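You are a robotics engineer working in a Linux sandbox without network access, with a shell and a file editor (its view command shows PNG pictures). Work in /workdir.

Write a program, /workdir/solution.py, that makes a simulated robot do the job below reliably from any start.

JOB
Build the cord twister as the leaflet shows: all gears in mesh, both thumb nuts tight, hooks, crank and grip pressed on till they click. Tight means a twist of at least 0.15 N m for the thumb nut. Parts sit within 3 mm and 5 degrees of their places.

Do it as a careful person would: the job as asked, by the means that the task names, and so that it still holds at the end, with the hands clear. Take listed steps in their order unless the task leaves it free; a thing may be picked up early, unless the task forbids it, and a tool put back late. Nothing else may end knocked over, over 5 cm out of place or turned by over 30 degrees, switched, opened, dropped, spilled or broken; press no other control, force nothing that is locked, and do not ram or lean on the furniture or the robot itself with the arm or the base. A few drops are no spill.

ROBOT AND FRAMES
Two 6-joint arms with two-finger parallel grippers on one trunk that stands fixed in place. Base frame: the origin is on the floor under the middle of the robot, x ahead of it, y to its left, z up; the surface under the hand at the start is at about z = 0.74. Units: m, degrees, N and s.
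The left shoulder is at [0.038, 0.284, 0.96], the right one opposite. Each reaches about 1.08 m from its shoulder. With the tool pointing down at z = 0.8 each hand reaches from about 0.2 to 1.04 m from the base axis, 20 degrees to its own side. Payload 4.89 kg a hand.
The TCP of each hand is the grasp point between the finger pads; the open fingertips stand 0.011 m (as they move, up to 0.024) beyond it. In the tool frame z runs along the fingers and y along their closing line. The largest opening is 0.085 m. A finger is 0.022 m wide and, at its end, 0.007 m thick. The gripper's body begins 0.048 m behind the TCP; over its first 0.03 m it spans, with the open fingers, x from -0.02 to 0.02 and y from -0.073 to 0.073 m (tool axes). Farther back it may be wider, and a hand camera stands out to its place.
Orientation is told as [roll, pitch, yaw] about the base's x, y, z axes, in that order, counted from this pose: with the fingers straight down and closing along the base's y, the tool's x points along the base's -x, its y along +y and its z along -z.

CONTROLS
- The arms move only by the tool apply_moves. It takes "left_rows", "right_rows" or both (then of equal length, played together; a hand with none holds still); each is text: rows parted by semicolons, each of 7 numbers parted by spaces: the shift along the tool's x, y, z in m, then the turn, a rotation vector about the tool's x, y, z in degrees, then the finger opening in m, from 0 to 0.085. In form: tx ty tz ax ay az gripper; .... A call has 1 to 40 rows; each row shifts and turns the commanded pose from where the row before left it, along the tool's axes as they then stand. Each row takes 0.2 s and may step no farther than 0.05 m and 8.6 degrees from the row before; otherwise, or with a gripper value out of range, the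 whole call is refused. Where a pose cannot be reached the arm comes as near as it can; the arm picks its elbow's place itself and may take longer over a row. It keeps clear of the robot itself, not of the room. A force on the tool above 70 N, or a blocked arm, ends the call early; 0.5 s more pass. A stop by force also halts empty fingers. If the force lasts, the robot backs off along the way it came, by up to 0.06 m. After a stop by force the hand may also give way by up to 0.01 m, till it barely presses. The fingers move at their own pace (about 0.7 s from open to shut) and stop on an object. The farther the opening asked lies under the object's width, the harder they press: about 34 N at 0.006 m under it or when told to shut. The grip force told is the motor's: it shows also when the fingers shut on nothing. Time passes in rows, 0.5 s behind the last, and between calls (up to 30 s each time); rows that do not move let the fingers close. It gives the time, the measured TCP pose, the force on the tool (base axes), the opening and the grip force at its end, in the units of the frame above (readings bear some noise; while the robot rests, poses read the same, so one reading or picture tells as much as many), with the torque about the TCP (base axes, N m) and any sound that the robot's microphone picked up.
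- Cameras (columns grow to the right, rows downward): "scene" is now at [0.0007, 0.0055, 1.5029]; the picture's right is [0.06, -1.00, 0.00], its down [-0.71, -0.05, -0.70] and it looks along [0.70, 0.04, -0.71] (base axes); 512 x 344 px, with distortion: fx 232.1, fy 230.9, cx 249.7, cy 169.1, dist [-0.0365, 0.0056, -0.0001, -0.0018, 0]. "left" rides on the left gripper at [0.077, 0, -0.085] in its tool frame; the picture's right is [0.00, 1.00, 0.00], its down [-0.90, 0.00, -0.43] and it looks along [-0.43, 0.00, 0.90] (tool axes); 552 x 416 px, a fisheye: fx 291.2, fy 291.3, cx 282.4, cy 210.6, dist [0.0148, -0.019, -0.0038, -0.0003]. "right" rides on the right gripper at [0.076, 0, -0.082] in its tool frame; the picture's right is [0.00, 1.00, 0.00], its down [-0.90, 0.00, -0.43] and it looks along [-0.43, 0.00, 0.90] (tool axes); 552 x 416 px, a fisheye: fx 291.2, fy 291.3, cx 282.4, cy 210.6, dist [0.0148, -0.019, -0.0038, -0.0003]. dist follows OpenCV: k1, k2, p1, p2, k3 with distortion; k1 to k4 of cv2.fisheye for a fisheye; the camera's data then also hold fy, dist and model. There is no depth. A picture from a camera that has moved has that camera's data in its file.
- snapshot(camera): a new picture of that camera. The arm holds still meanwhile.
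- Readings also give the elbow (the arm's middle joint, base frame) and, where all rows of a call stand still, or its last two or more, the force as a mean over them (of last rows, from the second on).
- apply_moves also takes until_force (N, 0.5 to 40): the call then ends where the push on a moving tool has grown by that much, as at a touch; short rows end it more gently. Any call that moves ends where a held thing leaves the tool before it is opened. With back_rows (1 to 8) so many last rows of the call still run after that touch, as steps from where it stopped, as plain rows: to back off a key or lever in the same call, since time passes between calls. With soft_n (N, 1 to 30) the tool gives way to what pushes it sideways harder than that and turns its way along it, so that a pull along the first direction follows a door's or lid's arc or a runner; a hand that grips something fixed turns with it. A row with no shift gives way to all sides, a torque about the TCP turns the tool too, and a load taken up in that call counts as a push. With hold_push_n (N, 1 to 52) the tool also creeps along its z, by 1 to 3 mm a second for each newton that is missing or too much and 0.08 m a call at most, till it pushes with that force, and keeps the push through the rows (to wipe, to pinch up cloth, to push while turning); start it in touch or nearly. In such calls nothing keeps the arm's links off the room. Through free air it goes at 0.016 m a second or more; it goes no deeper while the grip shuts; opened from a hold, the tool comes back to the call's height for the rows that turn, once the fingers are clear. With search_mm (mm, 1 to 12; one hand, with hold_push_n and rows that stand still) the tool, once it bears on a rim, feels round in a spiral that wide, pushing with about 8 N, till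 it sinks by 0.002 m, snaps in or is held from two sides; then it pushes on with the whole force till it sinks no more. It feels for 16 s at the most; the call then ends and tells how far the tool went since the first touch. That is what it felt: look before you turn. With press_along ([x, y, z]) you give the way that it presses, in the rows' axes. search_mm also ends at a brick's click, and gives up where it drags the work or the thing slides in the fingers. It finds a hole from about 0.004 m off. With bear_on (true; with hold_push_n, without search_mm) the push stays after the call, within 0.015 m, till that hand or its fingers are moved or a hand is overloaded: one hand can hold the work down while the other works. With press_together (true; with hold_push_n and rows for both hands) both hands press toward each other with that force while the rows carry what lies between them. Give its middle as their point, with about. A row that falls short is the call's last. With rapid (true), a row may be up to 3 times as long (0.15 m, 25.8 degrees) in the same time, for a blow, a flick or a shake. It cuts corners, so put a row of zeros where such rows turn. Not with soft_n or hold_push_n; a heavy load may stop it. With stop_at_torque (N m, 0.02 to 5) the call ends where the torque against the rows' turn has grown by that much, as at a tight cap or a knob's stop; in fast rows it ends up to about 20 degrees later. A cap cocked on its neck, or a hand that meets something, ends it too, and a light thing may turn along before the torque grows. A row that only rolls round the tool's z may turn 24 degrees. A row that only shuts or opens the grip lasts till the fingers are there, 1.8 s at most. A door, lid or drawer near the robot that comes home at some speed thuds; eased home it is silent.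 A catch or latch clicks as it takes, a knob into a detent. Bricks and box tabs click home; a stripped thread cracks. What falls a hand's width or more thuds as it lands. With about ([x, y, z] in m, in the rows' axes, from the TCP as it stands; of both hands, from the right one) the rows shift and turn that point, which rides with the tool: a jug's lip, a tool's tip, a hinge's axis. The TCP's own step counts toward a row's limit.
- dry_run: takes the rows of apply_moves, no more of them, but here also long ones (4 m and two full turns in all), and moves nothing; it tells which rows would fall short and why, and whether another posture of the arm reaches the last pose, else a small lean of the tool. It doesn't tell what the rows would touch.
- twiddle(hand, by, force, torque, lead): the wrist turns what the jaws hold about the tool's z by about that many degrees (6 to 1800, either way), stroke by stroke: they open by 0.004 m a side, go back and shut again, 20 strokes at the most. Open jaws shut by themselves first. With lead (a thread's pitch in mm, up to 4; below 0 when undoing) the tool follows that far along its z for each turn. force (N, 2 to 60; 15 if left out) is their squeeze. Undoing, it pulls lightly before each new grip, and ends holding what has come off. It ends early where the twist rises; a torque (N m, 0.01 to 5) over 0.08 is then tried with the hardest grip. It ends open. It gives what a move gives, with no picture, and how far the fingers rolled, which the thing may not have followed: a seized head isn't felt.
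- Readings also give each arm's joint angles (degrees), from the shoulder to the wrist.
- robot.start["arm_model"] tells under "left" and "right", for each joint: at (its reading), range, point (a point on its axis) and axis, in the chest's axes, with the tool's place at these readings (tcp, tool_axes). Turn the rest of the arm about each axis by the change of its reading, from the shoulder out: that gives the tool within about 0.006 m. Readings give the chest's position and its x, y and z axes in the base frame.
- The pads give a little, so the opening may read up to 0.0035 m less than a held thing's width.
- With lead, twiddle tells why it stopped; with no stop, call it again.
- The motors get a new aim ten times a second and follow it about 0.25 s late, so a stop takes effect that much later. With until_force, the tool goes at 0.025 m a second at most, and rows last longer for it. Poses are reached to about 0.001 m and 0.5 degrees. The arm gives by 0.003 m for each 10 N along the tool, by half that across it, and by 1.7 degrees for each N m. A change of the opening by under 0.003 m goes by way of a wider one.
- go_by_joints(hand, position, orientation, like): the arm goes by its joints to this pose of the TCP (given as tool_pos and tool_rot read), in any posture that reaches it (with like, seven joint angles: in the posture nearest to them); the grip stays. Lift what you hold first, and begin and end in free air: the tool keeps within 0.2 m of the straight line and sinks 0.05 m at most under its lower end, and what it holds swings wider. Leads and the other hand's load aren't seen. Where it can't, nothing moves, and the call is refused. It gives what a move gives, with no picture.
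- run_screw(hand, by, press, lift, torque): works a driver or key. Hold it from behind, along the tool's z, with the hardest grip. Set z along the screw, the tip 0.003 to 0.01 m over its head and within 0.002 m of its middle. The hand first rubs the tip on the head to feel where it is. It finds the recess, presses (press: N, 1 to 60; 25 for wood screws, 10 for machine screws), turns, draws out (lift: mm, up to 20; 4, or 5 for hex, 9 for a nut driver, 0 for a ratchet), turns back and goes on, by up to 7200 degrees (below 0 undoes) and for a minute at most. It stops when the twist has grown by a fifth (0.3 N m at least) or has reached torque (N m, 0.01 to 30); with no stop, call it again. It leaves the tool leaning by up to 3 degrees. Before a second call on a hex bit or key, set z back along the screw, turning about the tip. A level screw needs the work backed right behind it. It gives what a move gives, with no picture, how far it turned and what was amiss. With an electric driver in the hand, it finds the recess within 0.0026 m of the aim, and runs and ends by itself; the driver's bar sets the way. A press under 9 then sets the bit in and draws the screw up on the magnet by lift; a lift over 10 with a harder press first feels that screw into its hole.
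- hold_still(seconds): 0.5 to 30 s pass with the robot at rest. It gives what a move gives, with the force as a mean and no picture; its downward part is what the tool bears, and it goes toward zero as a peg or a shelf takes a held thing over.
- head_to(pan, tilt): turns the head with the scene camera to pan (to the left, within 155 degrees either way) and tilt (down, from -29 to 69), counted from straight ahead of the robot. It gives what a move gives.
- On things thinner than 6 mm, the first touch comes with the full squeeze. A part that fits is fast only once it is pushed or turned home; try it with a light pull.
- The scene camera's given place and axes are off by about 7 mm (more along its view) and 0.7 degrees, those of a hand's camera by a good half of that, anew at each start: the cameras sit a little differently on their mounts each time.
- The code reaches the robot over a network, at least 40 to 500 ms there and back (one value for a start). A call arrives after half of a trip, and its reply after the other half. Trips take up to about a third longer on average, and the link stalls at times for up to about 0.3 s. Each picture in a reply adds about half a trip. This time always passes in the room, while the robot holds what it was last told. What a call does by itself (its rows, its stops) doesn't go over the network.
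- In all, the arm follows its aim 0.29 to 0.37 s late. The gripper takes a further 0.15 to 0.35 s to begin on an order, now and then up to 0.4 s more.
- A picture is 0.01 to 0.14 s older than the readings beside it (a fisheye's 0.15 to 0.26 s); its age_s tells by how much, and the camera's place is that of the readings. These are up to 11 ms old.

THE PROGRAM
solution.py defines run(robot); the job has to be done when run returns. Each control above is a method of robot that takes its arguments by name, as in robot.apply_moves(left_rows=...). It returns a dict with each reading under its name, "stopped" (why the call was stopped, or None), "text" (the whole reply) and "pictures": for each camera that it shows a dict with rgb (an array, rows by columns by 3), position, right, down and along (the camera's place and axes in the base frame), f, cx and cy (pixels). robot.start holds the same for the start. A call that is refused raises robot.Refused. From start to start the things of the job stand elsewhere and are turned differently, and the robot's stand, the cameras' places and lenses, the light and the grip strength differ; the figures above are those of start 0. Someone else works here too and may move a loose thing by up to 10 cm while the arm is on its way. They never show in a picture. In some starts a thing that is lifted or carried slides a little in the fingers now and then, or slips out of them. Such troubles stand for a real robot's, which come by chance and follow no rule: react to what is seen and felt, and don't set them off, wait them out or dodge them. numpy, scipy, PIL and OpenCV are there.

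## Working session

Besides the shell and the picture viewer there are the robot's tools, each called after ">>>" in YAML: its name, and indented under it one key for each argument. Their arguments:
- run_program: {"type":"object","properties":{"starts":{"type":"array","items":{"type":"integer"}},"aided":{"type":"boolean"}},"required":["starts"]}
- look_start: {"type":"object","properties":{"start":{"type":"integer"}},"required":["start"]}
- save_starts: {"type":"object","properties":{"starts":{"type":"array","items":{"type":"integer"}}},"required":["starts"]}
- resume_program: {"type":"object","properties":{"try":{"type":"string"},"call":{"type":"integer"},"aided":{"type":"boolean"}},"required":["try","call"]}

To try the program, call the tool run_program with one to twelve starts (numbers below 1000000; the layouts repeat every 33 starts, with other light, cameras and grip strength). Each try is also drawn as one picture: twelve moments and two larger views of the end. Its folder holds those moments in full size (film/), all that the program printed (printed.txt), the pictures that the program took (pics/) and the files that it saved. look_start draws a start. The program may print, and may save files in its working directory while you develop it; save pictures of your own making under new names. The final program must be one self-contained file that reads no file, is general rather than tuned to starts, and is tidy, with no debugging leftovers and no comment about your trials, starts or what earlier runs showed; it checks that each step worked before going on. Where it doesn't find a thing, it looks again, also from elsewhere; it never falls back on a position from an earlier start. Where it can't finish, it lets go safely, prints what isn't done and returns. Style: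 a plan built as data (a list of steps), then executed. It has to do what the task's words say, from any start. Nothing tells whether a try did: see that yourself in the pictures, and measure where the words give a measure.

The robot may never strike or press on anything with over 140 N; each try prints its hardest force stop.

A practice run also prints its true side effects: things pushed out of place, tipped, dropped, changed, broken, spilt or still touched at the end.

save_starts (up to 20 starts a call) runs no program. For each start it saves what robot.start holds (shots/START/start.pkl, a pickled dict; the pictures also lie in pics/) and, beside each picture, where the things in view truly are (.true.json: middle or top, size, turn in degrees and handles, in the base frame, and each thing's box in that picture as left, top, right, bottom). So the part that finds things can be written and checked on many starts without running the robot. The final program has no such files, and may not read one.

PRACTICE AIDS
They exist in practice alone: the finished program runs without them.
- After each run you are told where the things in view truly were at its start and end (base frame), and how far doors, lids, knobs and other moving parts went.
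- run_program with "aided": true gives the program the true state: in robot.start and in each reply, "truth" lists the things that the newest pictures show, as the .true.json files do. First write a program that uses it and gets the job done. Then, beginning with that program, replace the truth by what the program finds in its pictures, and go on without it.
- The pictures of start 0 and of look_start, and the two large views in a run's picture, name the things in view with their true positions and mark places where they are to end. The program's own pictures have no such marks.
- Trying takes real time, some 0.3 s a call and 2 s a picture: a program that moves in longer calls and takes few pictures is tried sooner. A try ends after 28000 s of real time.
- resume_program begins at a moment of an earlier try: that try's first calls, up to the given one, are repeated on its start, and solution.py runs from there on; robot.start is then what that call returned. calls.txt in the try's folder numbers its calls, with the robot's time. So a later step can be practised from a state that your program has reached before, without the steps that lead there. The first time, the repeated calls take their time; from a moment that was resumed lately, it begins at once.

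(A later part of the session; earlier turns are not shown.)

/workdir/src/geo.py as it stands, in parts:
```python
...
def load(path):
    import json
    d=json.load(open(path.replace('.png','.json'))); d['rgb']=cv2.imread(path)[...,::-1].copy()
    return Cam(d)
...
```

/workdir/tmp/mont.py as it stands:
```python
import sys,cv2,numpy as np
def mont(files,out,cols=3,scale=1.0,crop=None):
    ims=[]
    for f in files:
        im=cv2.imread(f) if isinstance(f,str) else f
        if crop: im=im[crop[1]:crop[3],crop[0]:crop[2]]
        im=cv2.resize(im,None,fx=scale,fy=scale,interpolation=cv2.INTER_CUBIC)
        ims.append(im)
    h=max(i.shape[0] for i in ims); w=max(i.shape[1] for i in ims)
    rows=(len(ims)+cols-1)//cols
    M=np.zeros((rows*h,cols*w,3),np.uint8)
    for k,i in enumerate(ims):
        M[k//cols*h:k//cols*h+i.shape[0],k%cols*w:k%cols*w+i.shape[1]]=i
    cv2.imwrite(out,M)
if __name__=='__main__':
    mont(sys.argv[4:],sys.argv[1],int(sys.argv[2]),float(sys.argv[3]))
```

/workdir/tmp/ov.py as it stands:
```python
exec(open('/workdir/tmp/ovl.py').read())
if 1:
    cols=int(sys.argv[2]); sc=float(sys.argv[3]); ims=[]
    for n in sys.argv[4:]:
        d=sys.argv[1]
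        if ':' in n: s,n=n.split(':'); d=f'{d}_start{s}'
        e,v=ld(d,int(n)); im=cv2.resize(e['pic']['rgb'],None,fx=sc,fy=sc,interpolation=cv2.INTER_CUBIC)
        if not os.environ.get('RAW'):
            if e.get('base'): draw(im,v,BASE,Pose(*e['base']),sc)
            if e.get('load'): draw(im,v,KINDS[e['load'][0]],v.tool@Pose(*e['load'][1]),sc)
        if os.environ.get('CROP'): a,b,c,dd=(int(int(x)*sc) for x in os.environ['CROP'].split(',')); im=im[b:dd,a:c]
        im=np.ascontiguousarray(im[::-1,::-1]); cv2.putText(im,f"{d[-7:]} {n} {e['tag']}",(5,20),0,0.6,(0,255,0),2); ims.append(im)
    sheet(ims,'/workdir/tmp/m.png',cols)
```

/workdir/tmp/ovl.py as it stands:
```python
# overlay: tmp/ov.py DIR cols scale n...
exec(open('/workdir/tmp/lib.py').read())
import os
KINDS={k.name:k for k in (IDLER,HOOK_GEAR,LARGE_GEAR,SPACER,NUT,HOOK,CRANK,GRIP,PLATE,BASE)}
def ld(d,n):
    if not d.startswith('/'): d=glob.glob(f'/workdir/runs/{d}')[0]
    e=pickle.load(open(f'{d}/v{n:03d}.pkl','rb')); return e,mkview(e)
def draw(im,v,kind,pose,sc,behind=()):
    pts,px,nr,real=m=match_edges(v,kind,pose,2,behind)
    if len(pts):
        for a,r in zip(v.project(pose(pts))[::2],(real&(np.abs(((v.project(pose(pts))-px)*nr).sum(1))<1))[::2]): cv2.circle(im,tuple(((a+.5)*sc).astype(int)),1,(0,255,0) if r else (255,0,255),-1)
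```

View /workdir/tmp/m.png

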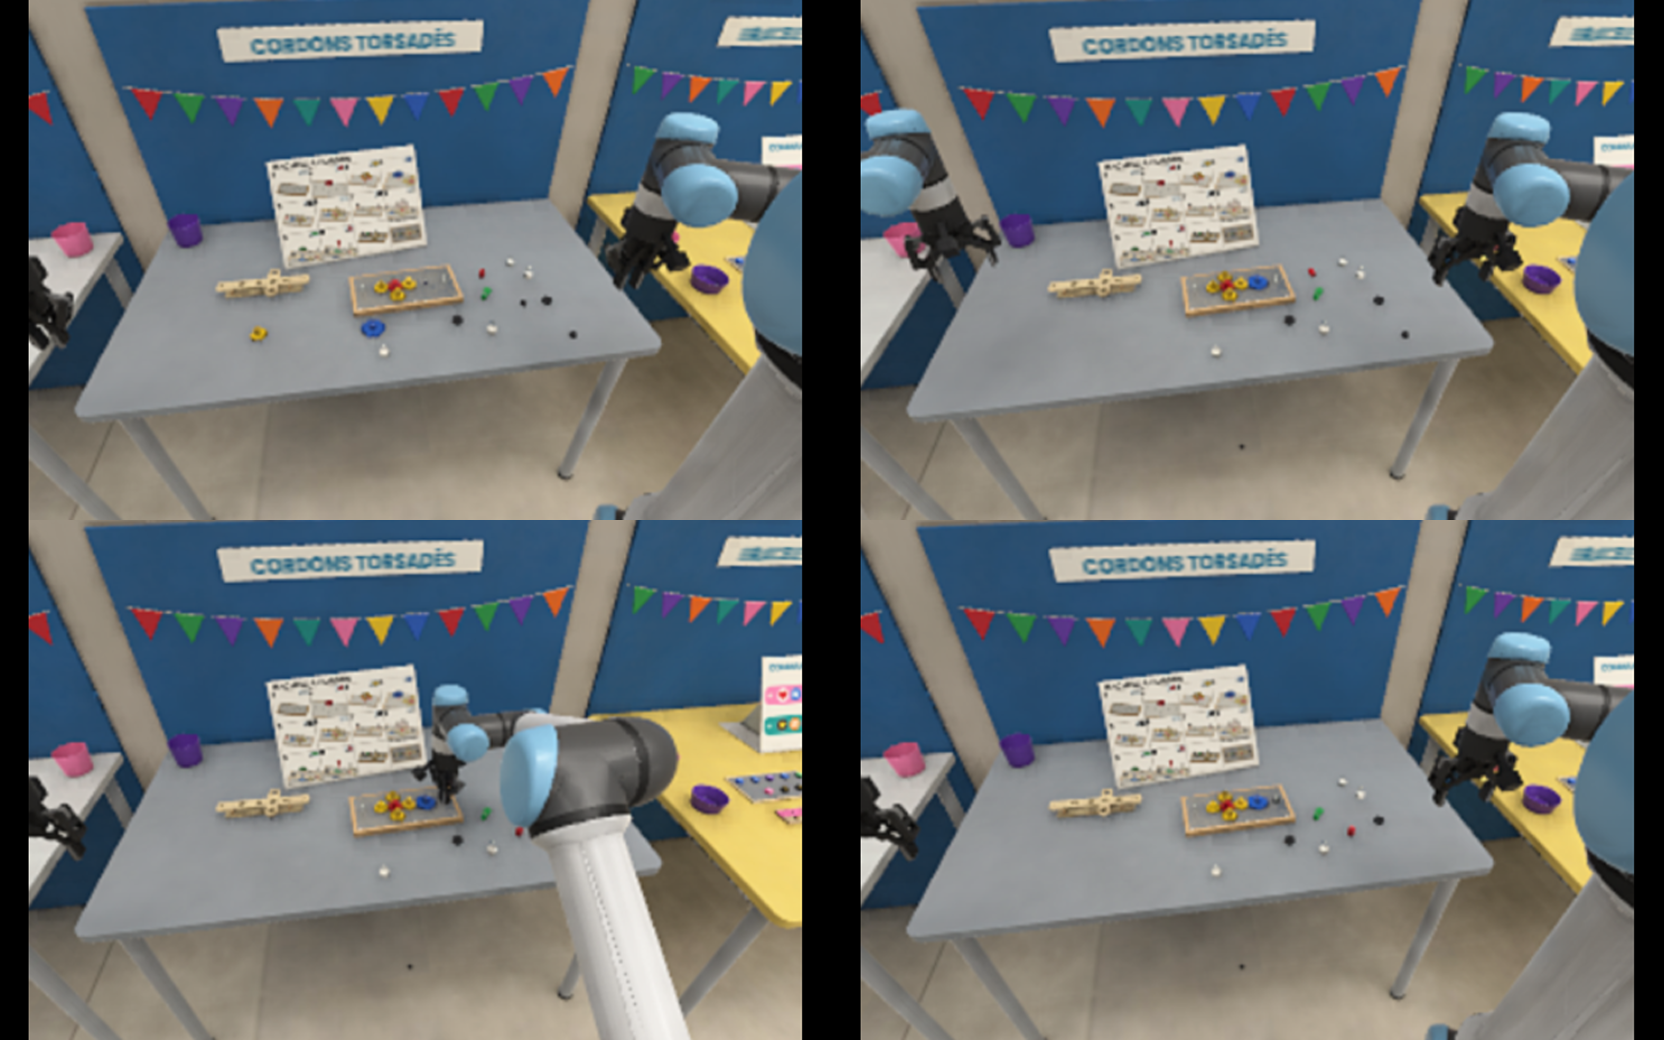

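>>> run_program:
  starts: [20,28,27,24]
  aided: true

```text
start 20: the program ran to its end; ended at 1377 s after 535 calls; force stops 0; side effects: none; picture: runs/020_start20/film.png
truly, at the start (base frame, m): twister base middle [0.863, -0.111, 0.766], turned 92.0 degrees; idler gear middle [0.78, 0.408, 0.751], turned 164.0 degrees; large gear middle [0.733, -0.027, 0.755], turned 106.0 degrees; hook gear middle [0.689, 0.078, 0.755], turned -171.0 degrees; hook gear middle [0.753, 0.244, 0.755], turned 80.0 degrees; hook gear middle [0.719, 0.152, 0.755], turned 27.0 degrees; hook gear middle [0.788, 0.173, 0.755], turned 180.0 degrees; spacer middle [0.643, -0.494, 0.745], turned -84.0 degrees; spacer middle [0.764, -0.415, 0.745], turned 148.0 degrees; cross plate middle [0.924, 0.25, 0.76], turned -90.0 degrees; thumb nut middle [0.726, -0.232, 0.747], turned -131.0 degrees; thumb nut middle [0.761, -0.476, 0.747], turned -149.0 degrees; cord hook middle [0.683, -0.306, 0.759], turned -135.0 degrees; cord hook middle [0.651, -0.046, 0.759], turned -165.0 degrees; cord hook middle [0.867, -0.466, 0.759], turned 66.0 degrees; cord hook middle [0.926, -0.435, 0.759], turned -54.0 degrees
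truly, at the end (base frame, m): twister base middle [0.853, -0.119, 0.766], turned 93.0 degrees; idler gear middle [0.852, -0.094, 0.773], turned 114.0 degrees; large gear middle [0.856, -0.175, 0.777], turned 6.0 degrees; hook gear middle [0.853, -0.13, 0.777], turned 87.0 degrees; hook gear middle [0.85, -0.058, 0.777], turned 57.0 degrees; hook gear middle [0.815, -0.096, 0.777], turned -34.0 degrees; cross plate middle [0.853, -0.119, 0.775], turned 93.0 degrees; thumb nut middle [0.858, -0.226, 0.786], turned -160.0 degrees; thumb nut middle [0.847, -0.013, 0.786], turned -143.0 degrees; cord hook middle [0.85, -0.058, 0.804], turned -118.0 degrees; cord hook middle [0.853, -0.13, 0.804], turned -176.0 degrees; cord hook middle [0.887, -0.093, 0.804], turned 91.0 degrees; cord hook middle [0.815, -0.096, 0.804], turned -30.0 degrees; crank middle [0.856, -0.165, 0.795], turned 91.0 degrees; crank grip middle [0.855, -0.15, 0.81], turned 25.0 degrees
hook gear: the hook gear is not where it was
cross plate: the cross plate slipped from the fingers
crank: the crank slipped from the fingers
The cord twister is built.

start 28: the program ran to its end; ended at 1232 s after 484 calls; force stops 0; side effects: none; picture: runs/020_start28/film.png
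truly, at the start (base frame, m): twister base middle [0.803, -0.116, 0.766], turned -96.0 degrees; idler gear middle [0.656, 0.043, 0.751], turned -94.0 degrees; large gear middle [0.973, -0.139, 0.755], turned 91.0 degrees; hook gear middle [0.973, 0.063, 0.755], turned 17.0 degrees; hook gear middle [0.647, 0.323, 0.755], turned -176.0 degrees; hook gear middle [0.976, -0.018, 0.755], turned -136.0 degrees; hook gear middle [0.628, 0.224, 0.755], turned -108.0 degrees; spacer middle [0.945, -0.241, 0.745], turned 71.0 degrees; spacer middle [0.629, -0.167, 0.745], turned 74.0 degrees; cross plate middle [0.85, 0.195, 0.76], turned -75.0 degrees; thumb nut middle [0.755, -0.386, 0.747], turned 128.0 degrees; thumb nut middle [0.958, -0.515, 0.747], turned 84.0 degrees; cord hook middle [0.692, -0.392, 0.759], turned 157.0 degrees; cord hook middle [0.807, -0.327, 0.759], turned 119.0 degrees; cord hook middle [0.943, -0.28, 0.759], turned 156.0 degrees; cord hook middle [0.876, -0.321, 0.759], turned 137.0 degrees
truly, at the end (base frame, m): twister base middle [0.802, -0.117, 0.766], turned -97.0 degrees; idler gear middle [0.799, -0.141, 0.773], turned -111.0 degrees; large gear middle [0.809, -0.061, 0.777], turned 174.0 degrees; hook gear middle [0.763, -0.137, 0.777], turned 143.0 degrees; hook gear middle [0.795, -0.177, 0.777], turned 23.0 degrees; hook gear middle [0.835, -0.146, 0.777], turned -157.0 degrees; hook gear middle [0.803, -0.106, 0.777], turned -96.0 degrees; spacer middle [0.791, -0.223, 0.767], turned 3.0 degrees; spacer middle [0.814, -0.011, 0.767], turned 4.0 degrees; cross plate middle [0.802, -0.116, 0.775], turned -97.0 degrees; thumb nut middle [0.814, -0.01, 0.786], turned 134.0 degrees; thumb nut middle [0.79, -0.223, 0.786], turned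 79.0 degrees; cord hook middle [0.763, -0.137, 0.804], turned 169.0 degrees; cord hook middle [0.803, -0.106, 0.804], turned 136.0 degrees; cord hook middle [0.835, -0.146, 0.804], turned 155.0 degrees; cord hook middle [0.795, -0.177, 0.804], turned 147.0 degrees
hook gear: the hook gear is not where it was
spacer: the spacer slipped from the fingers
The cord twister is built.

start 27: the program ran to its end; ended at 1559 s after 548 calls; force stops 1, the hardest at 70 N; side effects: none; picture: runs/020_start27/film.png
truly, at the start (base frame, m): twister base middle [0.778, 0.05, 0.766], turned -90.0 degrees; idler gear middle [0.966, 0.062, 0.751], turned 178.0 degrees; large gear middle [0.742, 0.275, 0.755], turned 109.0 degrees; hook gear middle [0.824, 0.526, 0.755], turned 102.0 degrees; hook gear middle [0.64, 0.277, 0.755], turned 25.0 degrees; hook gear middle [0.718, 0.468, 0.755], turned -162.0 degrees; hook gear middle [0.633, 0.517, 0.755], turned 44.0 degrees; spacer middle [0.608, -0.116, 0.745], turned -85.0 degrees; spacer middle [0.884, -0.253, 0.745], turned -149.0 degrees; cross plate middle [0.871, 0.341, 0.76], turned -91.0 degrees; thumb nut middle [0.646, 0.048, 0.747], turned 142.0 degrees; thumb nut middle [0.669, -0.08, 0.747], turned 84.0 degrees; cord hook middle [0.82, -0.224, 0.759], turned -34.0 degrees; cord hook middle [0.987, -0.038, 0.759], turned 10.0 degrees; cord hook middle [0.892, -0.104, 0.759], turned 135.0 degrees; cord hook middle [0.894, -0.326, 0.759], turned 3.0 degrees
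truly, at the end (base frame, m): twister base middle [0.771, 0.053, 0.766], turned -92.0 degrees; idler gear middle [0.771, 0.028, 0.773], turned -180.0 degrees; large gear middle [0.773, 0.109, 0.777], turned 149.0 degrees; hook gear middle [0.807, 0.027, 0.777], turned 73.0 degrees; hook gear middle [0.772, 0.064, 0.777], turned 72.0 degrees; hook gear middle [0.77, -0.008, 0.777], turned 102.0 degrees; hook gear middle [0.735, 0.029, 0.777], turned -137.0 degrees; spacer middle [0.769, -0.054, 0.767], turned -143.0 degrees; cross plate middle [0.772, 0.054, 0.775], turned -92.0 degrees; thumb nut middle [0.774, 0.16, 0.786], turned 145.0 degrees; thumb nut middle [0.768, -0.054, 0.786], turned 58.0 degrees; cord hook middle [0.77, -0.008, 0.804], turned -18.0 degrees; cord hook middle [0.735, 0.029, 0.804], turned -12.0 degrees; cord hook middle [0.772, 0.064, 0.804], turned 148.0 degrees; cord hook middle [0.807, 0.027, 0.804], turned 9.0 degrees; crank middle [0.772, 0.099, 0.795], turned -92.0 degrees
crank: the crank slipped from the fingers
crank: the fingers did not get a hold on the crank
crank: the fingers did not get a hold on the crank
The cord twister is built.

start 24: the program ran to its end; ended at 1002 s after 394 calls; force stops 0; side effects: none; picture: runs/020_start24/film.png
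truly, at the start (base frame, m): twister base middle [0.752, -0.022, 0.766], turned -85.0 degrees; idler gear middle [0.695, 0.277, 0.751], turned -17.0 degrees; large gear middle [0.976, -0.015, 0.755], turned -110.0 degrees; hook gear middle [0.652, 0.435, 0.755], turned -87.0 degrees; hook gear middle [0.957, 0.144, 0.755], turned 92.0 degrees; hook gear middle [0.683, 0.35, 0.755], turned 91.0 degrees; hook gear middle [0.778, 0.45, 0.755], turned -153.0 degrees; spacer middle [0.734, -0.454, 0.745], turned -4.0 degrees; spacer middle [0.65, -0.254, 0.745], turned -30.0 degrees; cross plate middle [0.845, 0.283, 0.76], turned -90.0 degrees; thumb nut middle [0.964, -0.143, 0.747], turned -156.0 degrees; thumb nut middle [0.832, -0.428, 0.747], turned 133.0 degrees; cord hook middle [0.802, -0.341, 0.759], turned -150.0 degrees; cord hook middle [0.779, -0.259, 0.759], turned -31.0 degrees; cord hook middle [0.624, -0.191, 0.759], turned 115.0 degrees; cord hook middle [0.945, -0.306, 0.759], turned -149.0 degrees
truly, at the end (base frame, m): twister base middle [0.752, -0.022, 0.766], turned -84.0 degrees; idler gear middle [0.754, -0.047, 0.773], turned -40.0 degrees; large gear middle [0.746, 0.034, 0.777], turned -34.0 degrees; hook gear middle [0.757, -0.082, 0.777], turned -174.0 degrees; hook gear middle [0.718, -0.05, 0.777], turned -54.0 degrees; hook gear middle [0.751, -0.011, 0.777], turned 156.0 degrees; hook gear middle [0.79, -0.043, 0.777], turned -174.0 degrees; cross plate middle [0.752, -0.022, 0.775], turned -84.0 degrees; thumb nut middle [0.762, -0.128, 0.786], turned -175.0 degrees; thumb nut middle [0.741, 0.085, 0.786], turned 147.0 degrees; cord hook middle [0.79, -0.043, 0.804], turned -138.0 degrees; cord hook middle [0.757, -0.082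, 0.804], turned -17.0 degrees; cord hook middle [0.751, -0.011, 0.804], turned 126.0 degrees; cord hook middle [0.718, -0.05, 0.804], turned -138.0 degrees; crank middle [0.747, 0.024, 0.795], turned -84.0 degrees; crank grip middle [0.749, 0.01, 0.81], turned 169.0 degrees
The cord twister is built.
```

```bash
cd /workdir/runs; sed -n '/crank slipped/,/STEP 16/p' 020_start27/log.txt | cut -c1-230; grep -B4 "crank slipped" 020_start27/log.txt | cut -c1-200
```

```text
 354 1015 TROUBLE the crank slipped from the fingers
 385 1071   INSPECT crank [ 744.  -120.1  740. ] -> q 0.94 tilt 165 z -1 ('TRUE tilt', 167, 'err', array([-0.1,  0.5, -0.2]))
 385 1071 SURVEY 1 [(' grip', 909, -5)]
 385 1071  take right crank [ 741.3 -120.8  753.7] twist 122 lean 38 merit -17.8
 390 1110 TROUBLE the fingers did not get a hold on the crank
 421 1168   INSPECT crank [ 715.4 -101.   740. ] -> q 0.90 tilt 165 z -1 ('TRUE tilt', 167, 'err', array([ 0.6,  0.2, -0.3]))
 421 1168 SURVEY 1 [(' grip', 908, -5)]
 421 1168  take left crank [ 713.8 -102.2  753.6] twist -58 lean 12 merit -24.8
 427 1210    > ['stops so far: 1, the hardest at 70 N', 'stopped in row 2 (left hand): the force on the tool passed its limit at 70 N (the readings are from after the '] [0.4 0.4 1.5] 0.2
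 428 1212    > ['stops so far: 1, the hardest at 70 N'] [-1.1  0.5 -0.5] 56.2
 428 1212 TROUBLE the fingers did not get a hold on the crank
 429 1217    > ['stops so far: 1, the hardest at 70 N'] [-0.4 -0.4  0.3] 85.1
 430 1218    > ['stops so far: 1, the hardest at 70 N'] [ 0.2 -0.3 -0.5] 85.1
 432 1221    > ['stops so far: 1, the hardest at 70 N'] [ 0.8 -0.2  0. ] 85.1
 434 1224    > ['stops so far: 1, the hardest at 70 N'] [ 0.1  0.1 -0.3] 85.1
 436 1226    > ['stops so far: 1, the hardest at 70 N'] [ 0.1 -0.6 -0.4] 85.1
 438 1230    > ['stops so far: 1, the hardest at 70 N'] [-0.2  0.4  0.1] 85.1
 439 1231    > ['stops so far: 1, the hardest at 70 N'] [-0.7  0.   0.3] 85.1
 440 1233    > ['stops so far: 1, the hardest at 70 N'] [0.2 0.5 0.3] 84.9
 441 1235    > ['stops so far: 1, the hardest at 70 N'] [-0.4 -0.2  0.4] 84.9
 443 1238    > ['stops so far: 1, the hardest at 70 N'] [ 0.1  0.5 -0.6] 84.9
 445 1241    > ['stops so far: 1, the hardest at 70 N'] [-0.8  0.6 -0.6] 84.9
 447 1243    > ['stops so far: 1, the hardest at 70 N'] [ 0.1  0.7 -0.6] 84.9
 449 1253    > ['stops so far: 1, the hardest at 70 N'] [ 0.2 -0.1 -1. ] 84.9
 450 1254    > ['stops so far: 1, the hardest at 70 N'] [ 0.6  0.2 -0.4] 84.9
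 452 1257    > ['stops so far: 1, the hardest at 70 N'] [ 0.2  0.2 -0.1] 84.9
 454 1261    > ['stops so far: 1, the hardest at 70 N'] [ 0.  -0.8  0.5] 84.9
 456 1265    > ['stops so far: 1, the hardest at 70 N'] [-0.6 -0.2  1.4] 84.9
 457 1265   INSPECT crank [ 700.  -105.2  740. ] -> q 0.95 tilt 165 z -1 ('TRUE tilt', 167, 'err', array([ 0.3, -0.2, -0.4]))
 457 1265 SURVEY 1 [(' grip', 909, -5)]
 457 1265  take right crank [ 697.6 -104.6  753.5] twist -92 lean -55 merit -9.3
 458 1294    > ['stops so far: 1, the hardest at 70 N'] [0.1 0.1 0.2] 56.4
 459 1295    > ['stops so far: 1, the hardest at 70 N'] [ 0.4  0.6 -0.1] 56.4
 460 1296    > ['stops so far: 1, the hardest at 70 N'] [ 0.2  0.6 -0.4] 56.4
 461 1300    > ['stops so far: 1, the hardest at 70 N'] [ 0.7  0.2 -0.1] 56.4
 462 1302    > ['stops so far: 1, the hardest at 70 N'] [0.7 0.5 0.7] 43.6
 462 1302     held [  4.9 -10.6  28.1] 43.6 41.7
 463 1311    > ['stops so far: 1, the hardest at 70 N'] [ 0.4 -0.1 -0.1] 43.6
 464 1315    > ['stops so far: 1, the hardest at 70 N'] [-0.8 -0.5  0.3] 43.6
 465 1316    > ['stops so far: 1, the hardest at 70 N'] [ 0.1  0.3 -0.4] 43.6
 466 1320    > ['stops so far: 1, the hardest at 70 N'] [0.8 0.8 0.9] 43.6
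 467 1321    > ['stops so far: 1, the hardest at 70 N'] [0.6 0.4 0.4] 43.6
 468 1323    > ['stops so far: 1, the hardest at 70 N'] [ 0.1  0.2 -0.1] 49.9
 468 1323  let go [ 709.5 -169.8  739.3] lean 38 twist 136
 469 1325    > ['stops so far: 1, the hardest at 70 N'] [-0.7 -0.5  0.5] 49.9
 470 1334    > ['stops so far: 1, the hardest at 70 N'] [ 0.4 -0.2 -0.1] 85.0
 471 1335    > ['stops so far: 1, the hardest at 70 N'] [ 0.2  0.  -0.3] 85.0
 473 1339    > ['stops so far: 1, the hardest at 70 N'] [ 0.3 -0.4 -0.1] 85.0
 475 1342    > ['stops so far: 1, the hardest at 70 N'] [ 0.6 -0.5  0.1] 85.0
 477 1346    > ['stops so far: 1, the hardest at 70 N'] [ 0.2 -0.1 -0.3] 85.0
 478 1346   INSPECT crank [ 709.5 -169.8  740. ] -> q 0.86 tilt 93 z 0 ('TRUE tilt', 90, 'err', array([ 0.2,  0.2, -0.1]))
 478 1346  take left crank [ 712.4 -174.2  750.9] twist -2 lean 30 merit 4.8
 479 1378    > ['stops so far: 1, the hardest at 70 N'] [-1.1 -0.3 -1.4] 85.0
 480 1379    > ['stops so far: 1, the hardest at 70 N'] [ 0.   0.8 -0.4] 85.0
 481 1384    > ['stops so far: 1, the hardest at 70 N'] [ 0.   0.  -0.5] 56.6
 482 1385    > ['stops so far: 1, the hardest at 70 N'] [ 0.2 -0.2 -0.7] 56.6
 483 1388    > ['stops so far: 1, the hardest at 70 N'] [-0.1  0.4  0. ] 56.6
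 484 1391    > ['stops so far: 1, the hardest at 70 N'] [ 0.  -0.4  0.8] 41.9
 484 1391     held [-9.6 10.6 25.7] 41.9 41.2
 485 1400    > ['stops so far: 1, the hardest at 70 N'] [ 0.1 -0.4  0.4] 41.9
 486 1402    > ['stops so far: 1, the hardest at 70 N'] [ 0.7 -0.2 -0.4] 41.9
 487 1403    > ['stops so far: 1, the hardest at 70 N'] [-0.3 -0.6  0.6] 41.9
 488 1407    > ['stops so far: 1, the hardest at 70 N'] [0.4 0.  0.5] 41.9
 489 1408    > ['stops so far: 1, the hardest at 70 N'] [-0.3 -0.5  0.7] 41.9
 490 1410    > ['stops so far: 1, the hardest at 70 N'] [ 0.7 -0.5  0.6] 49.6
 490 1410  let go [669.3 270.4 739.2] lean 55 twist 85
 491 1412    > ['stops so far: 1, the hardest at 70 N'] [0.  0.3 0.8] 49.6
 492 1421    > ['stops so far: 1, the hardest at 70 N'] [ 0.7  0.6 -0.1] 85.3
 493 1422    > ['stops so far: 1, the hardest at 70 N'] [ 0.  -1.3  0. ] 85.3
 494 1423    > ['stops so far: 1, the hardest at 70 N'] [ 0.1 -0.4  0. ] 85.3
 496 1427    > ['stops so far: 1, the hardest at 70 N'] [ 0.4  0.6 -0.3] 85.3
 498 1431    > ['stops so far: 1, the hardest at 70 N'] [ 0.1 -0.1  0.2] 85.3
 500 1434    > ['stops so far: 1, the hardest at 70 N'] [-0.3 -0.6 -0.5] 85.3
 501 1434   INSPECT crank [669.3 270.4 740. ] -> q 0.91 tilt 0 z -0 ('TRUE tilt', 0, 'err', array([ 0.4,  0.5, -0.4]))
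 501 1434 STEP 15 crank
 501 1434  take left crank [668.8 272.2 740. ] twist 8 lean 0 merit 9.9
 502 1468    > ['stops so far: 1, the hardest at 70 N'] [ 0.2 -0.3 -0.4] 35.0
 503 1470    > ['stops so far: 1, the hardest at 70 N'] [ 0.1 -0.7  0.9] 35.0
 504 1470     sight crank [ 0.3 -0.1  0. ] q 0.89
 505 1474    > ['stops so far: 1, the hardest at 70 N'] [ 0.2 -0.2 -0.5] 35.0
 506 1476    > ['stops so far: 1, the hardest at 70 N'] [-0.6  0.2 -0.2] 20.9
 506 1476     held [-0.6  0.  26.2] 20.9 41.7
 507 1481    > ['stops so far: 1, the hardest at 70 N'] [0.6 0.2 0. ] 20.9
 508 1482    > ['stops so far: 1, the hardest at 70 N'] [ 0.5 -0.1  1.1] 20.9
 509 1482     inhand crank [-0.3  0.1  0. ] yaw 0.2 tilt 0.2 q 0.88
 509 1482     see_base base [-0.8 -0.4  0. ] yaw 0.2 tilt 0.0 q 1.00
 510 1484    > ['stops so far: 1, the hardest at 70 N'] [-0.4  0.7 -0.9] 20.9
 511 1485    > ['stops so far: 1, the hardest at 70 N'] [-1.   0.2 -0.3] 20.9
 512 1485     inhand crank [-0.1  0.2  0. ] yaw -0.1 tilt 0.1 q 0.86
 512 1485     see_base base [ 0.1 -0.   0. ] yaw -0.0 tilt 0.0 q 1.00
 513 1488    > ['stops so far: 1, the hardest at 70 N'] [ 0.   0.2 -1.3] 20.9
 514 1491    > ['heard: snap', 'stops so far: 1, the hardest at 70 N'] [-0.4  0.3  4.9] 20.9
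 514 1491  lower True [ 0.4 -0.6  0.5] twist -78
 515 1492    > ['stops so far: 1, the hardest at 70 N'] [-0.4  0.3 -0.2] 20.9
 516 1494    > ['stops so far: 1, the hardest at 70 N'] [ 1.3 -0.6 -0.6] 28.6
 516 1494  let go [773.3 108.6 785. ] lean 0 twist -78
 517 1496    > ['stops so far: 1, the hardest at 70 N'] [-0.8  0.   0.3] 28.6
 518 1496     see_base base [-0.   0.2  0. ] yaw -0.0 tilt 0.0 q 1.00
 518 1496     see_on_pin crank [0.3 0.1 0.2] yaw -0.4 tilt 0.0 q 0.88
 518 1496  seated True
 518 1496 STEP 16 crank grip
 348 1000  take right crank [ 751.7 -166.6  740. ] twist 44 lean 0 merit 9.7
 351 1005     sight crank [-0.2  1.1  0. ] q 0.92
 353 1012     held [ 0.5  0.  26.5] 20.8 41.7
 354 1015    > ['stopped in row 14 (right hand): the held thing left the tool; the commanded pose is now the measured one'] [-0.5 -1.2 -0.1] 0.1
 354 1015 TROUBLE the crank slipped from the fingers
```

```bash
cd /workdir/runs; for s in 20 28; do grep -E "TROUBLE|INSPECT|stopped in.*left the|False" 020_start$s/log.txt | cut -c1-180; done; sed -n '1,200p' 019_start28/calls.txt | awk '{printf "%s %s %s|", $1,$2,substr($4,1,5)}' | cut -c800-2400
```

```text
 108  203 TROUBLE the hook gear is not where it was
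 137  263   INSPECT hook gear [664.1 194.5 740. ] -> q 0.93 tilt 0 z 0 ('TRUE tilt', 0, 'err', array([0.4, 0.2, 0.3]))
 279  547    > ['stopped in row 17 (left hand): the held thing left the tool; the commanded pose is now the measured one'] [-0.3 -0.1  0.1] 0.1
 279  547 TROUBLE the cross plate slipped from the fingers
 308  605   INSPECT cross plate [708.3 -82.2 740. ] -> q 1.00 tilt 0 z -0 ('TRUE tilt', 0, 'err', array([-0.3,  0. , -0.1]))
 449 1172    > ['stopped in row 11 (right hand): the held thing left the tool; the commanded pose is now the measured one'] [-0.1  0.3 -1.1] 0.1
 449 1172 TROUBLE the crank slipped from the fingers
 480 1222   INSPECT crank [ 868.2 -300.   740. ] -> q 0.89 tilt 90 z 0 ('TRUE tilt', 90, 'err', array([-0.3,  0.3, -0.2]))
 499 1292   INSPECT crank [ 799.7 -359.9  740. ] -> q 0.92 tilt 0 z -0 ('TRUE tilt', 0, 'err', array([-0.5, -0.3, -0. ]))
 145  274 TROUBLE the hook gear is not where it was
 174  330   INSPECT hook gear [947.9  -7.8 740. ] -> q 0.92 tilt 0 z 1 ('TRUE tilt', 0, 'err', array([ 0.3, -0. ,  0.7]))
 236  463    > ['stopped in row 12 (right hand): the held thing left the tool; the commanded pose is now the measured one'] [-1.3  0.6 -0.1] 0.0
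 236  463 TROUBLE the spacer slipped from the fingers
 267  522   INSPECT spacer [667.7 -49.1 740. ] -> q 1.00 tilt 0 z 0 ('TRUE tilt', 180, 'err', array([-0.3,  0.6,  0. ]))
_by|59 111.2 snaps|60 113.2 apply|61 113.3 snaps|62 116.0 apply|63 116.1 snaps|64 118.1 apply|65 118.2 snaps|66 120.7 apply|67 121.7 go_by|68 123.0 apply|69 124.0 go_by|70 124.1 snaps|71 126.2 apply|72 126.2 snaps|73 128.9 apply|74 129.0 snaps|75 131.0 apply|76 131.2 snaps|77 154.2 apply|78 155.2 go_by|79 159.6 apply|80 160.6 go_by|81 160.7 snaps|82 163.9 apply|83 164.0 snaps|84 167.3 apply|85 167.4 snaps|86 170.6 apply|87 170.7 snaps|88 187.9 apply|89 188.8 go_by|90 191.8 apply|91 193.8 apply|92 198.3 apply|93 199.2 go_by|94 203.2 apply|95 204.2 apply|96 206.0 apply|97 208.2 apply|98 213.1 apply|99 214.1 go_by|100 214.2 snaps|101 217.5 apply|102 217.6 snaps|103 220.8 apply|104 220.9 snaps|105 224.1 apply|106 224.2 snaps|107 242.6 apply|108 243.6 go_by|109 243.7 snaps|110 247.0 apply|111 248.7 apply|112 253.2 apply|113 255.1 go_by|114 255.2 snaps|115 256.9 apply|116 257.9 go_by|117 258.0 snaps|118 259.8 apply|119 263.6 apply|120 264.6 apply|121 266.5 apply|122 268.9 apply|123 269.0 snaps|124 272.5 apply|125 273.5 go_by|126 273.6 snaps|127 276.9 apply|128 278.7 apply|129 282.4 apply|130 283.4 go_by|131 283.4 snaps|132 285.3 apply|133 286.3 go_by|134 286.4 snaps|135 288.3 apply|136 292.1 apply|137 293.1 apply|138 294.9 apply|139 297.2 apply|140 297.3 snaps|141 301.5 apply|142 302.4 go_by|143 305.0 apply|144 306.0 go_by|145 306.1 snaps|146 308.7 apply|147 309.7 go_by|148 309.8 snaps|149 311.8 apply|150 311.9 snaps|151 314.6 apply|152 314.7 snaps|153 316.7 apply|154 316.8 snaps|155 319.6 apply|156 320.6 go_by|157 322.6 apply|158 323.6 go_by|159 323.7 snaps|160 325.8 apply|161 32
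```

```bash
cd /workdir/runs; awk '/^#38[6-9] |^#390 |^#42[2-8] /{p=1} /^$/{p=0} p' 020_start27/texts.txt | grep -v "mean force\|wrist_torque\|time_s" | cut -c1-330; cd ../tmp; ls ../runs/020_start27/v3[78]*.pkl ../runs/020_start27/v4[12]*.pkl | xargs -n1 basename | tr '\n' ' '; RAW=1 python3 ov.py 020_start27 3 0.9 379 381 385 415 417 421
```

```text
#386 apply_moves {'right_rows': 12}
right_tool_pos: [0.7586, -0.1265, 0.8139]
right_tool_rot: [0.3, -38.0, 124.3]
right_force: [0.2, -0.5, -0.1]
right_width: 0.0561
right_grasp_force: 0.1
#387 go_by_joints {'hand': 'right', 'position': [0.7596125054010637, -0.1266014978911163, 0.8141181441482226], 'orientation': [0.0, -37.99999999999999, 124.63112905805201]}
right_tool_pos: [0.7596, -0.1261, 0.814]
right_tool_rot: [0.3, -38.0, 124.3]
right_force: [-0.1, 0.0, 0.3]
right_width: 0.0561
right_grasp_force: 0.1
#388 apply_moves {'right_rows': 13, 'until_force': 6}
right_tool_pos: [0.7606, -0.1261, 0.7677]
right_tool_rot: [0.3, -38.0, 124.3]
right_force: [-0.3, -0.4, 0.0]
right_width: 0.0561
right_grasp_force: 0.1
#389 apply_moves {'right_rows': 3}
right_tool_pos: [0.7604, -0.1262, 0.7676]
right_tool_rot: [0.3, -37.9, 124.4]
right_force: [0.3, 0.5, 0.1]
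right_width: 0.0
right_grasp_force: 33.7
#390 apply_moves {'right_rows': 3}
right_tool_pos: [0.7603, -0.1262, 0.7675]
right_tool_rot: [0.3, -37.9, 124.4]
right_force: [0.4, -0.1, -0.3]
right_width: 0.0556
right_grasp_force: 0.1
#422 apply_moves {'right_rows': 16}
right_tool_pos: [0.5487, -0.4986, 1.0012]
right_tool_rot: [0.3, -0.4, 0.0]
right_force: [0.1, 0.9, -0.1]
right_width: 0.0849
right_grasp_force: 0.1
#423 go_by_joints {'hand': 'right', 'position': [0.55, -0.5, 1.0], 'orientation': [0.0, 0.0, 0.0]}
right_tool_pos: [0.5501, -0.5002, 0.9999]
right_tool_rot: [0.2, -0.3, 0.1]
right_force: [-0.3, 0.1, -1.4]
right_width: 0.0849
right_grasp_force: 0.1
#424 apply_moves {'left_rows': 20}
left_tool_pos: [0.7268, -0.1046, 0.8217]
left_tool_rot: [0.2, -12.1, -83.8]
left_force: [0.2, 0.0, -1.2]
left_width: 0.0557
left_grasp_force: 0.1
#425 go_by_joints {'hand': 'left', 'position': [0.7258854914845938, -0.10421707370638404, 0.8217054387883015], 'orientation': [0.0, -11.999999999999991, -83.91701772581644]}
left_tool_pos: [0.7259, -0.1047, 0.8218]
left_tool_rot: [0.2, -12.1, -83.8]
left_force: [0.7, 0.3, -0.5]
left_width: 0.0557
left_grasp_force: 0.0
#426 apply_moves {'left_rows': 13, 'until_force': 6}
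left_tool_pos: [0.7261, -0.1042, 0.7733]
left_tool_rot: [0.2, -12.1, -83.8]
left_force: [0.1, 0.3, -0.4]
left_width: 0.0557
left_grasp_force: 0.1
#427 apply_moves {'left_rows': 3}
left_tool_pos: [0.7292, -0.1033, 0.7847]
left_tool_rot: [0.5, -12.2, -83.8]
left_force: [0.4, 0.4, 1.5]
left_width: 0.0002
left_grasp_force: 33.9
stops so far: 1, the hardest at 70 N
stopped in row 2 (left hand): the force on the tool passed its limit at 70 N (the readings are from after the stop); the commanded pose is now the measured one
#428 apply_moves {'left_rows': 3}
left_tool_pos: [0.7295, -0.1041, 0.7841]
left_tool_rot: [0.5, -12.2, -83.8]
left_force: [-1.1, 0.5, -0.5]
left_width: 0.0562
left_grasp_force: 0.1
stops so far: 1, the hardest at 70 N
v370.pkl v372.pkl v374.pkl v379.pkl v381.pkl v383.pkl v385.pkl v410.pkl v415.pkl v417.pkl v419.pkl v421.pkl 
```

View /workdir/tmp/m.png

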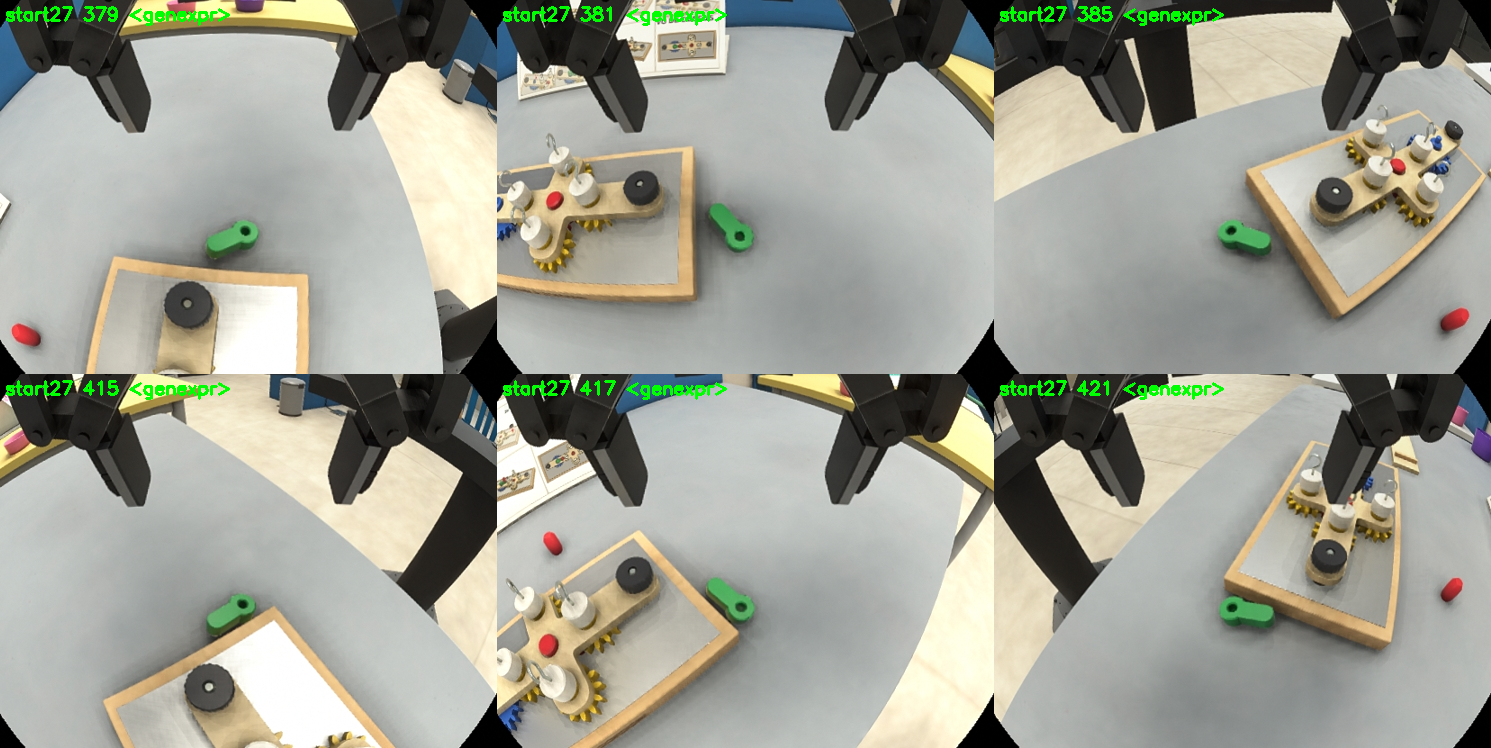

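```bash
cd /workdir/tmp; cat exp_drop.py | cut -c1-220; cat sab.py | cut -c1-220; sed -n '52,70p' ../runs/019_start28/calls.txt | tr '\n' '|'
```

```text
# ---- drop experiment
def _run(robot):
    b=Builder(robot); seed=int(abs(robot.start['left_tool_pos'][0])*1e4); rng=np.random.default_rng(seed)
    b.survey(); nfit=NFIT[int(round(abs(robot.start['head pan, tilt'][0])*10))%len(NFIT)] if 0 else None
    key=round(robot.start['left_tool_pos'][0],4); nfit=NFIT.get(key,0); say('NFIT',nfit)
    for step in PLAN[:nfit]: b.carry_out(step)
    bench=b.bench; things=list(bench.loose); rng.shuffle(things); things.sort(key=lambda t:t.kind is PLATE); onbase=0
    for thing in things:
        try:
            holds=[h for h in bench.holds(thing,thing.kind.grasps[:1],[0]) if h.merit>0]
            if not holds: continue
            hold=b.best(holds,thing); arm=hold.arm; b.take(hold)
            if onbase<3 and rng.random()<(0.5 if nfit else 0.25) or thing.kind is PLATE:
                target=bench.base.pose((rng.uniform(-.11,.11),rng.uniform(-.05,.05),0)); onbase+=1
            else:
                target=bench.free_place(hold,keep_out=footprint(thing.shell(),.05)|~footprint(np.array([(.68,-.5),(.68,.45),(.95,.45),(.95,-.5)]),0)).p
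            level=bench.carry_level(); b.go(Leg(arm.aim.at_level(level),step=.02,rest=1))
            d=(target-arm.aim.p)*(1,1,0); L=np.linalg.norm(d); d/=L; step=rng.choice([.045,.022])
            pre=max(0.001,L-step*3); b.load=None
            arm.move(Leg(arm.aim.shifted(d*pre),step=step),Leg(arm.aim.shifted(d*(pre+4*step)),hold.grasp.width+.012,step=step,rest=3))
            arm.set_aim(arm.drawn_in(arm.aim.raised(.08))); arm.look()
            c=[t for t in robot.truth if t['name']==thing.kind.name and not any(gap(t['centre'],o.pose.p)<.004 and o.kind is thing.kind for o in bench.things())]
            if not c: say('DROP',thing.kind.name,'not seen'); continue
            t=min(c,key=lambda t:gap(t['centre'],target)); P=np.array(t['centre'])
            say('DROP',thing.kind.name,'step',step,'target',mm(target),'at',mm(P),'tilt',t['tilt'],t['foot_top_z'],'onbase',bool(footprint(bench.base.shell(),0)[cells(P)]))
            bench.loose.append(Thing(thing.kind,Pose((P[0],P[1],max(TABLE,t['foot_top_z'][0])))))
            if t['tilt']>3 or t['foot_top_z'][0]>.745 or rng.random()<.25:
                arm.opening=WIDE
                for k,yaw in enumerate((-120,-40,40,120)):
                    axes=tool_axes(arm.azimuth(Pose(P,TOOL_DOWN))+yaw)
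                    pose=Pose(P-axes@(arm.mount.p+.21*np.array([-.42,0,.907])),axes)
                    pose=arm.drawn_in(pose.at_level(max(pose.p[2],bench.carry_level())))
                    b.go(Leg(pose,rest=2)); inspect_(arm)
                say('INSPECT',thing.kind.name,mm(P))
        except Trouble as t: say('skip',t); b.load=None
    bench.fitted=dict(bench.fitted); b.survey()
def inspect_(arm): arm.look()
NFIT={0.6496: 0, 0.5502: 0, 0.5229: 3, 0.6434: 8, 0.6577: 9, 0.5304: 0}

# ---- saboteur
SAB_P=0.45
_getattr=Spy.__getattr__
SAB={'rng':None,'seen':set()}
def sab_getattr(s,name):
    call=_getattr(s,name)
    if name!='apply_moves': return call
    def moves(**k):
        b=BLD
        if SAB['rng'] is None: SAB['rng']=np.random.default_rng(int(abs(s.start['left_tool_pos'][0])*1e4)+SAB_SEED)
        rng=SAB['rng']; key=next(iter(k)); rows=k[key].split(';')
        if b and b.load and not b.load.turning and b.load.thing.kind is not BASE and len(k)==1 and len(rows)>8 and len(b.done) not in SAB['seen'] and len(b.done)<17:
            SAB['seen'].add(len(b.done))
            if rng.random()<SAB_ODDS.get(b.load.thing.kind.name,SAB_P):
                n=int(rng.integers(4,len(rows)-1)); w=b.load.grasp.width+.012
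                rows=rows[:n]+[' '.join(r.split()[:6]+['%.4f'%w]) for r in rows[n:n+3]]
                say('SABOTAGE',b.load.thing.kind.name,'row',n)
                call(**{key:';'.join(rows+['0 0 0 0 0 0 %.4f'%w]*2)})
                rep=call(**{key:'0 0 0 0 0 0 0;0 0 0 0 0 0 0'}); rep['stopped']='the held thing left the tool'
                return rep
        return call(**k)
    return moves
Spy.__getattr__=sab_getattr
SAB_SEED=0
SAB_ODDS={'idler gear':.3,'hook gear':.3,'large gear':.5,'spacer':.3,'cross plate':.8,'thumb nut':.7,'cord hook':.6,'crank':.8,'crank grip':.8}
52 102.8 s apply_moves|53 103.8 s go_by_joints|54 103.9 s snapshot|55 105.7 s apply_moves|56 106.5 s apply_moves|57 110.1 s apply_moves|58 111.1 s go_by_joints|59 111.2 s snapshot|60 113.2 s apply_moves|61 113.3 s snapshot|62 116.0 s apply_moves|63 116.1 s snapshot|64 118.1 s apply_moves|65 118.2 s snapshot|66 120.7 s apply_moves|67 121.7 s go_by_joints|68 123.0 s apply_moves|69 124.0 s go_by_joints|70 124.1 s snapshot|
```

```bash
cd /workdir/runs/019_start20; python3 - <<'E'
import glob,json,os,numpy as np
calls=[l.split() for l in open('calls.txt')]
pics=sorted(p for p in glob.glob('pics/*.json') if not os.path.basename(p).startswith('000'))
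snaps=[c for c in calls if c[3]=='snapshot']
print(len(pics),len(snaps))
s='';k=0;out=[]
for i,c in enumerate(calls):
    if c[3]=='snapshot':
        j=json.load(open(pics[k])); p=np.array(j['position']); 
        d=np.array(j['along'])
        out.append((int(c[0]),os.path.basename(pics[k])[:-5],p,d)); k+=1
# group in fours
pat=''.join({'snapshot':'S','apply_moves':'a','go_by_joints':'j'}.get(c[3],'t') for c in calls)
import re
for m in re.finditer(r'Sa(j|a)?(aj)*aa+',pat):
    if m.start()>330: print(m.start()+1,m.group(),calls[m.start()][1],[o[1] for o in out if o[0]==m.start()+1])
print(pat[330:])
E
```

```text
320 320
398 Sajajaaa 802.3 ['445_right']
473 Sajajaaa 959.2 ['523_right']
615 Sajajaaa 1255.8 ['670_right']
SajSaSaSaSajajSaSaSaSajSaSaSaSajajSaSaSaSajSaSaSaSajSaSaSaSajSaSaSaSajajaaajSaSaSaSajajSaSaSaSajajSaSaSaSajajSaSaSaSajSaSaSaSajSaSaSaSajSaSaSaSajajaaajSaSaSaSajajSaSaSaSajSaSaSaSajSaSaSaSajSaSaSaSajSaSaSaSajajSaSaSaSajSaSaSaSajajSaSaSaSajajSaSaSaSajajSaSaSaSajSaSaSaSajSaSaSaSajSaSaSaSajajaaajSaSaSaSajajSaSaSaSajSaSaSaSajSaSaSaSajSaSaSaSajSaSaSaSajSaSaSaSajajSaSaSaSajajSaSaSaSajSaSaSaSajSaSaSaSajSaSaSaSajSaSaSaSajajSaSaSaSajajSaSaSaSajSaSaSaSajSaSaSaSajSaSaSaSajSaSaSaSajajSaSaSaSajajSaSaSaSajSaSaSaSajSaSaSaSajSaSaSaSajSaSaSaSajajSaSaSaSajajSaSaSaSajSaSaSaSajSaSaSaSajSaSaSaSaj
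```

```bash
cd /workdir/runs/019_start20/pics; python3 /workdir/tmp/mont.py /workdir/tmp/m.png 4 0.68 410_right.png 420_right.png 429_right.png 439_right.png 489_right.png 498_right.png 507_right.png 517_right.png 636_right.png 645_right.png 655_right.png 664_right.png; ls | grep png | awk -F_ '$1>440 && $1<460 || $1>520 && $1<536 || $1>668 && $1<682' | tr '\n' ' '
```

```text
441_right.png 443_right.png 445_right.png 454_left.png 456_left.png 458_left.png 521_right.png 523_right.png 533_left.png 535_left.png 670_right.png 679_left.png 681_left.png 
```

View /workdir/tmp/m.png

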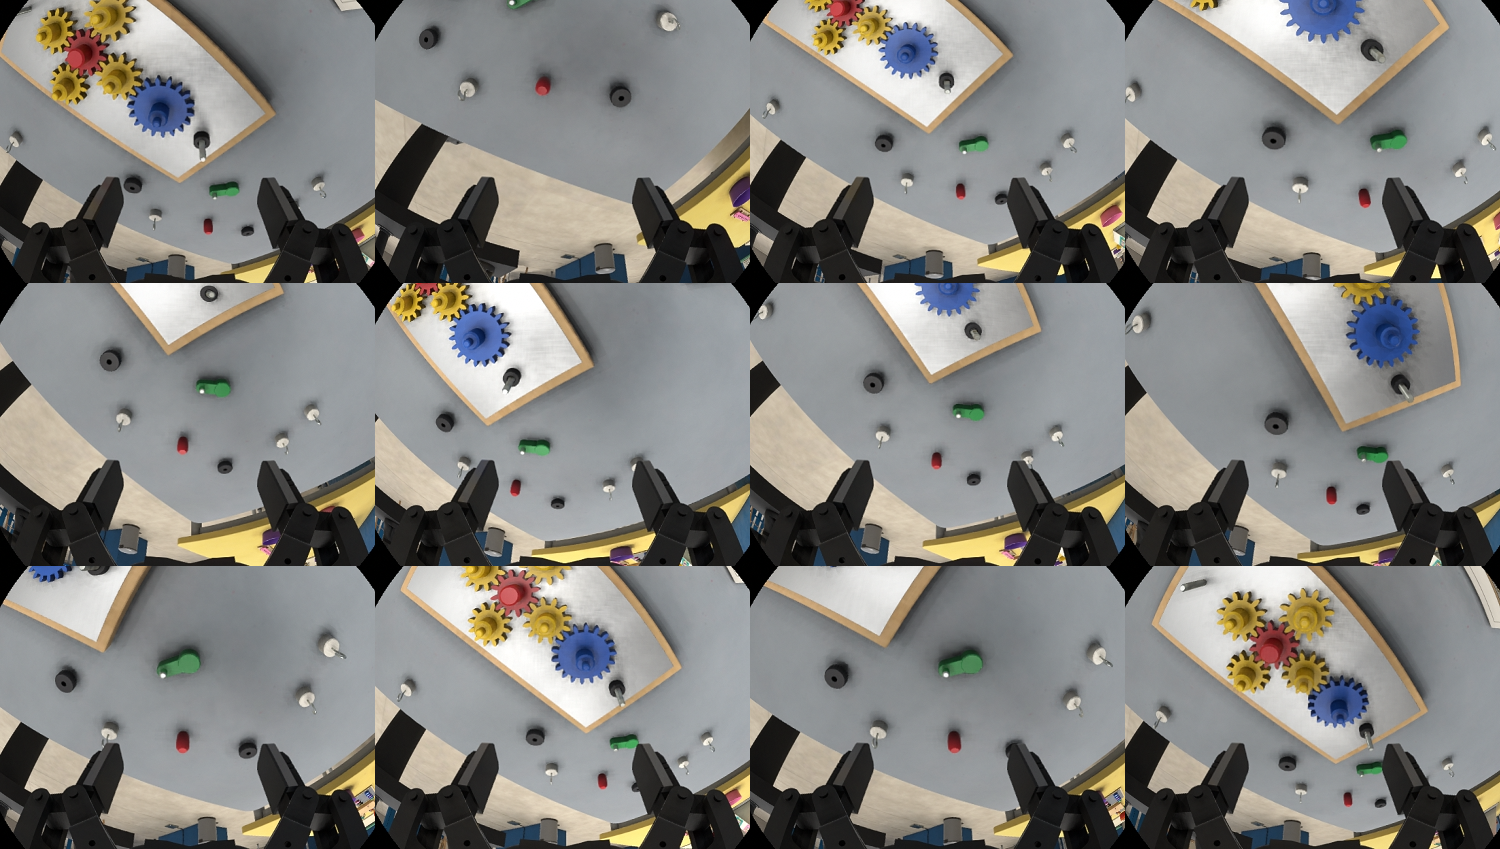

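```bash
cd /workdir/runs/019_start20/pics; python3 /workdir/tmp/mont.py /workdir/tmp/m.png 4 0.68 399_left.png 401_left.png 403_left.png 405_left.png 477_left.png 479_left.png 481_left.png 483_left.png 602_left.png 604_left.png 606_left.png 608_left.png; for f in 399 477 602; do cut -c1-60 ${f}_left.json; echo; done
```

```text
{"position": [0.9716, 0.2884, 0.9254], "right": [0.593, -0.8

{"position": [0.9498, 0.3144, 0.9244], "right": [0.833, -0.5

{"position": [0.5814, 0.4528, 1.0843], "right": [0.4183, 0.9
```

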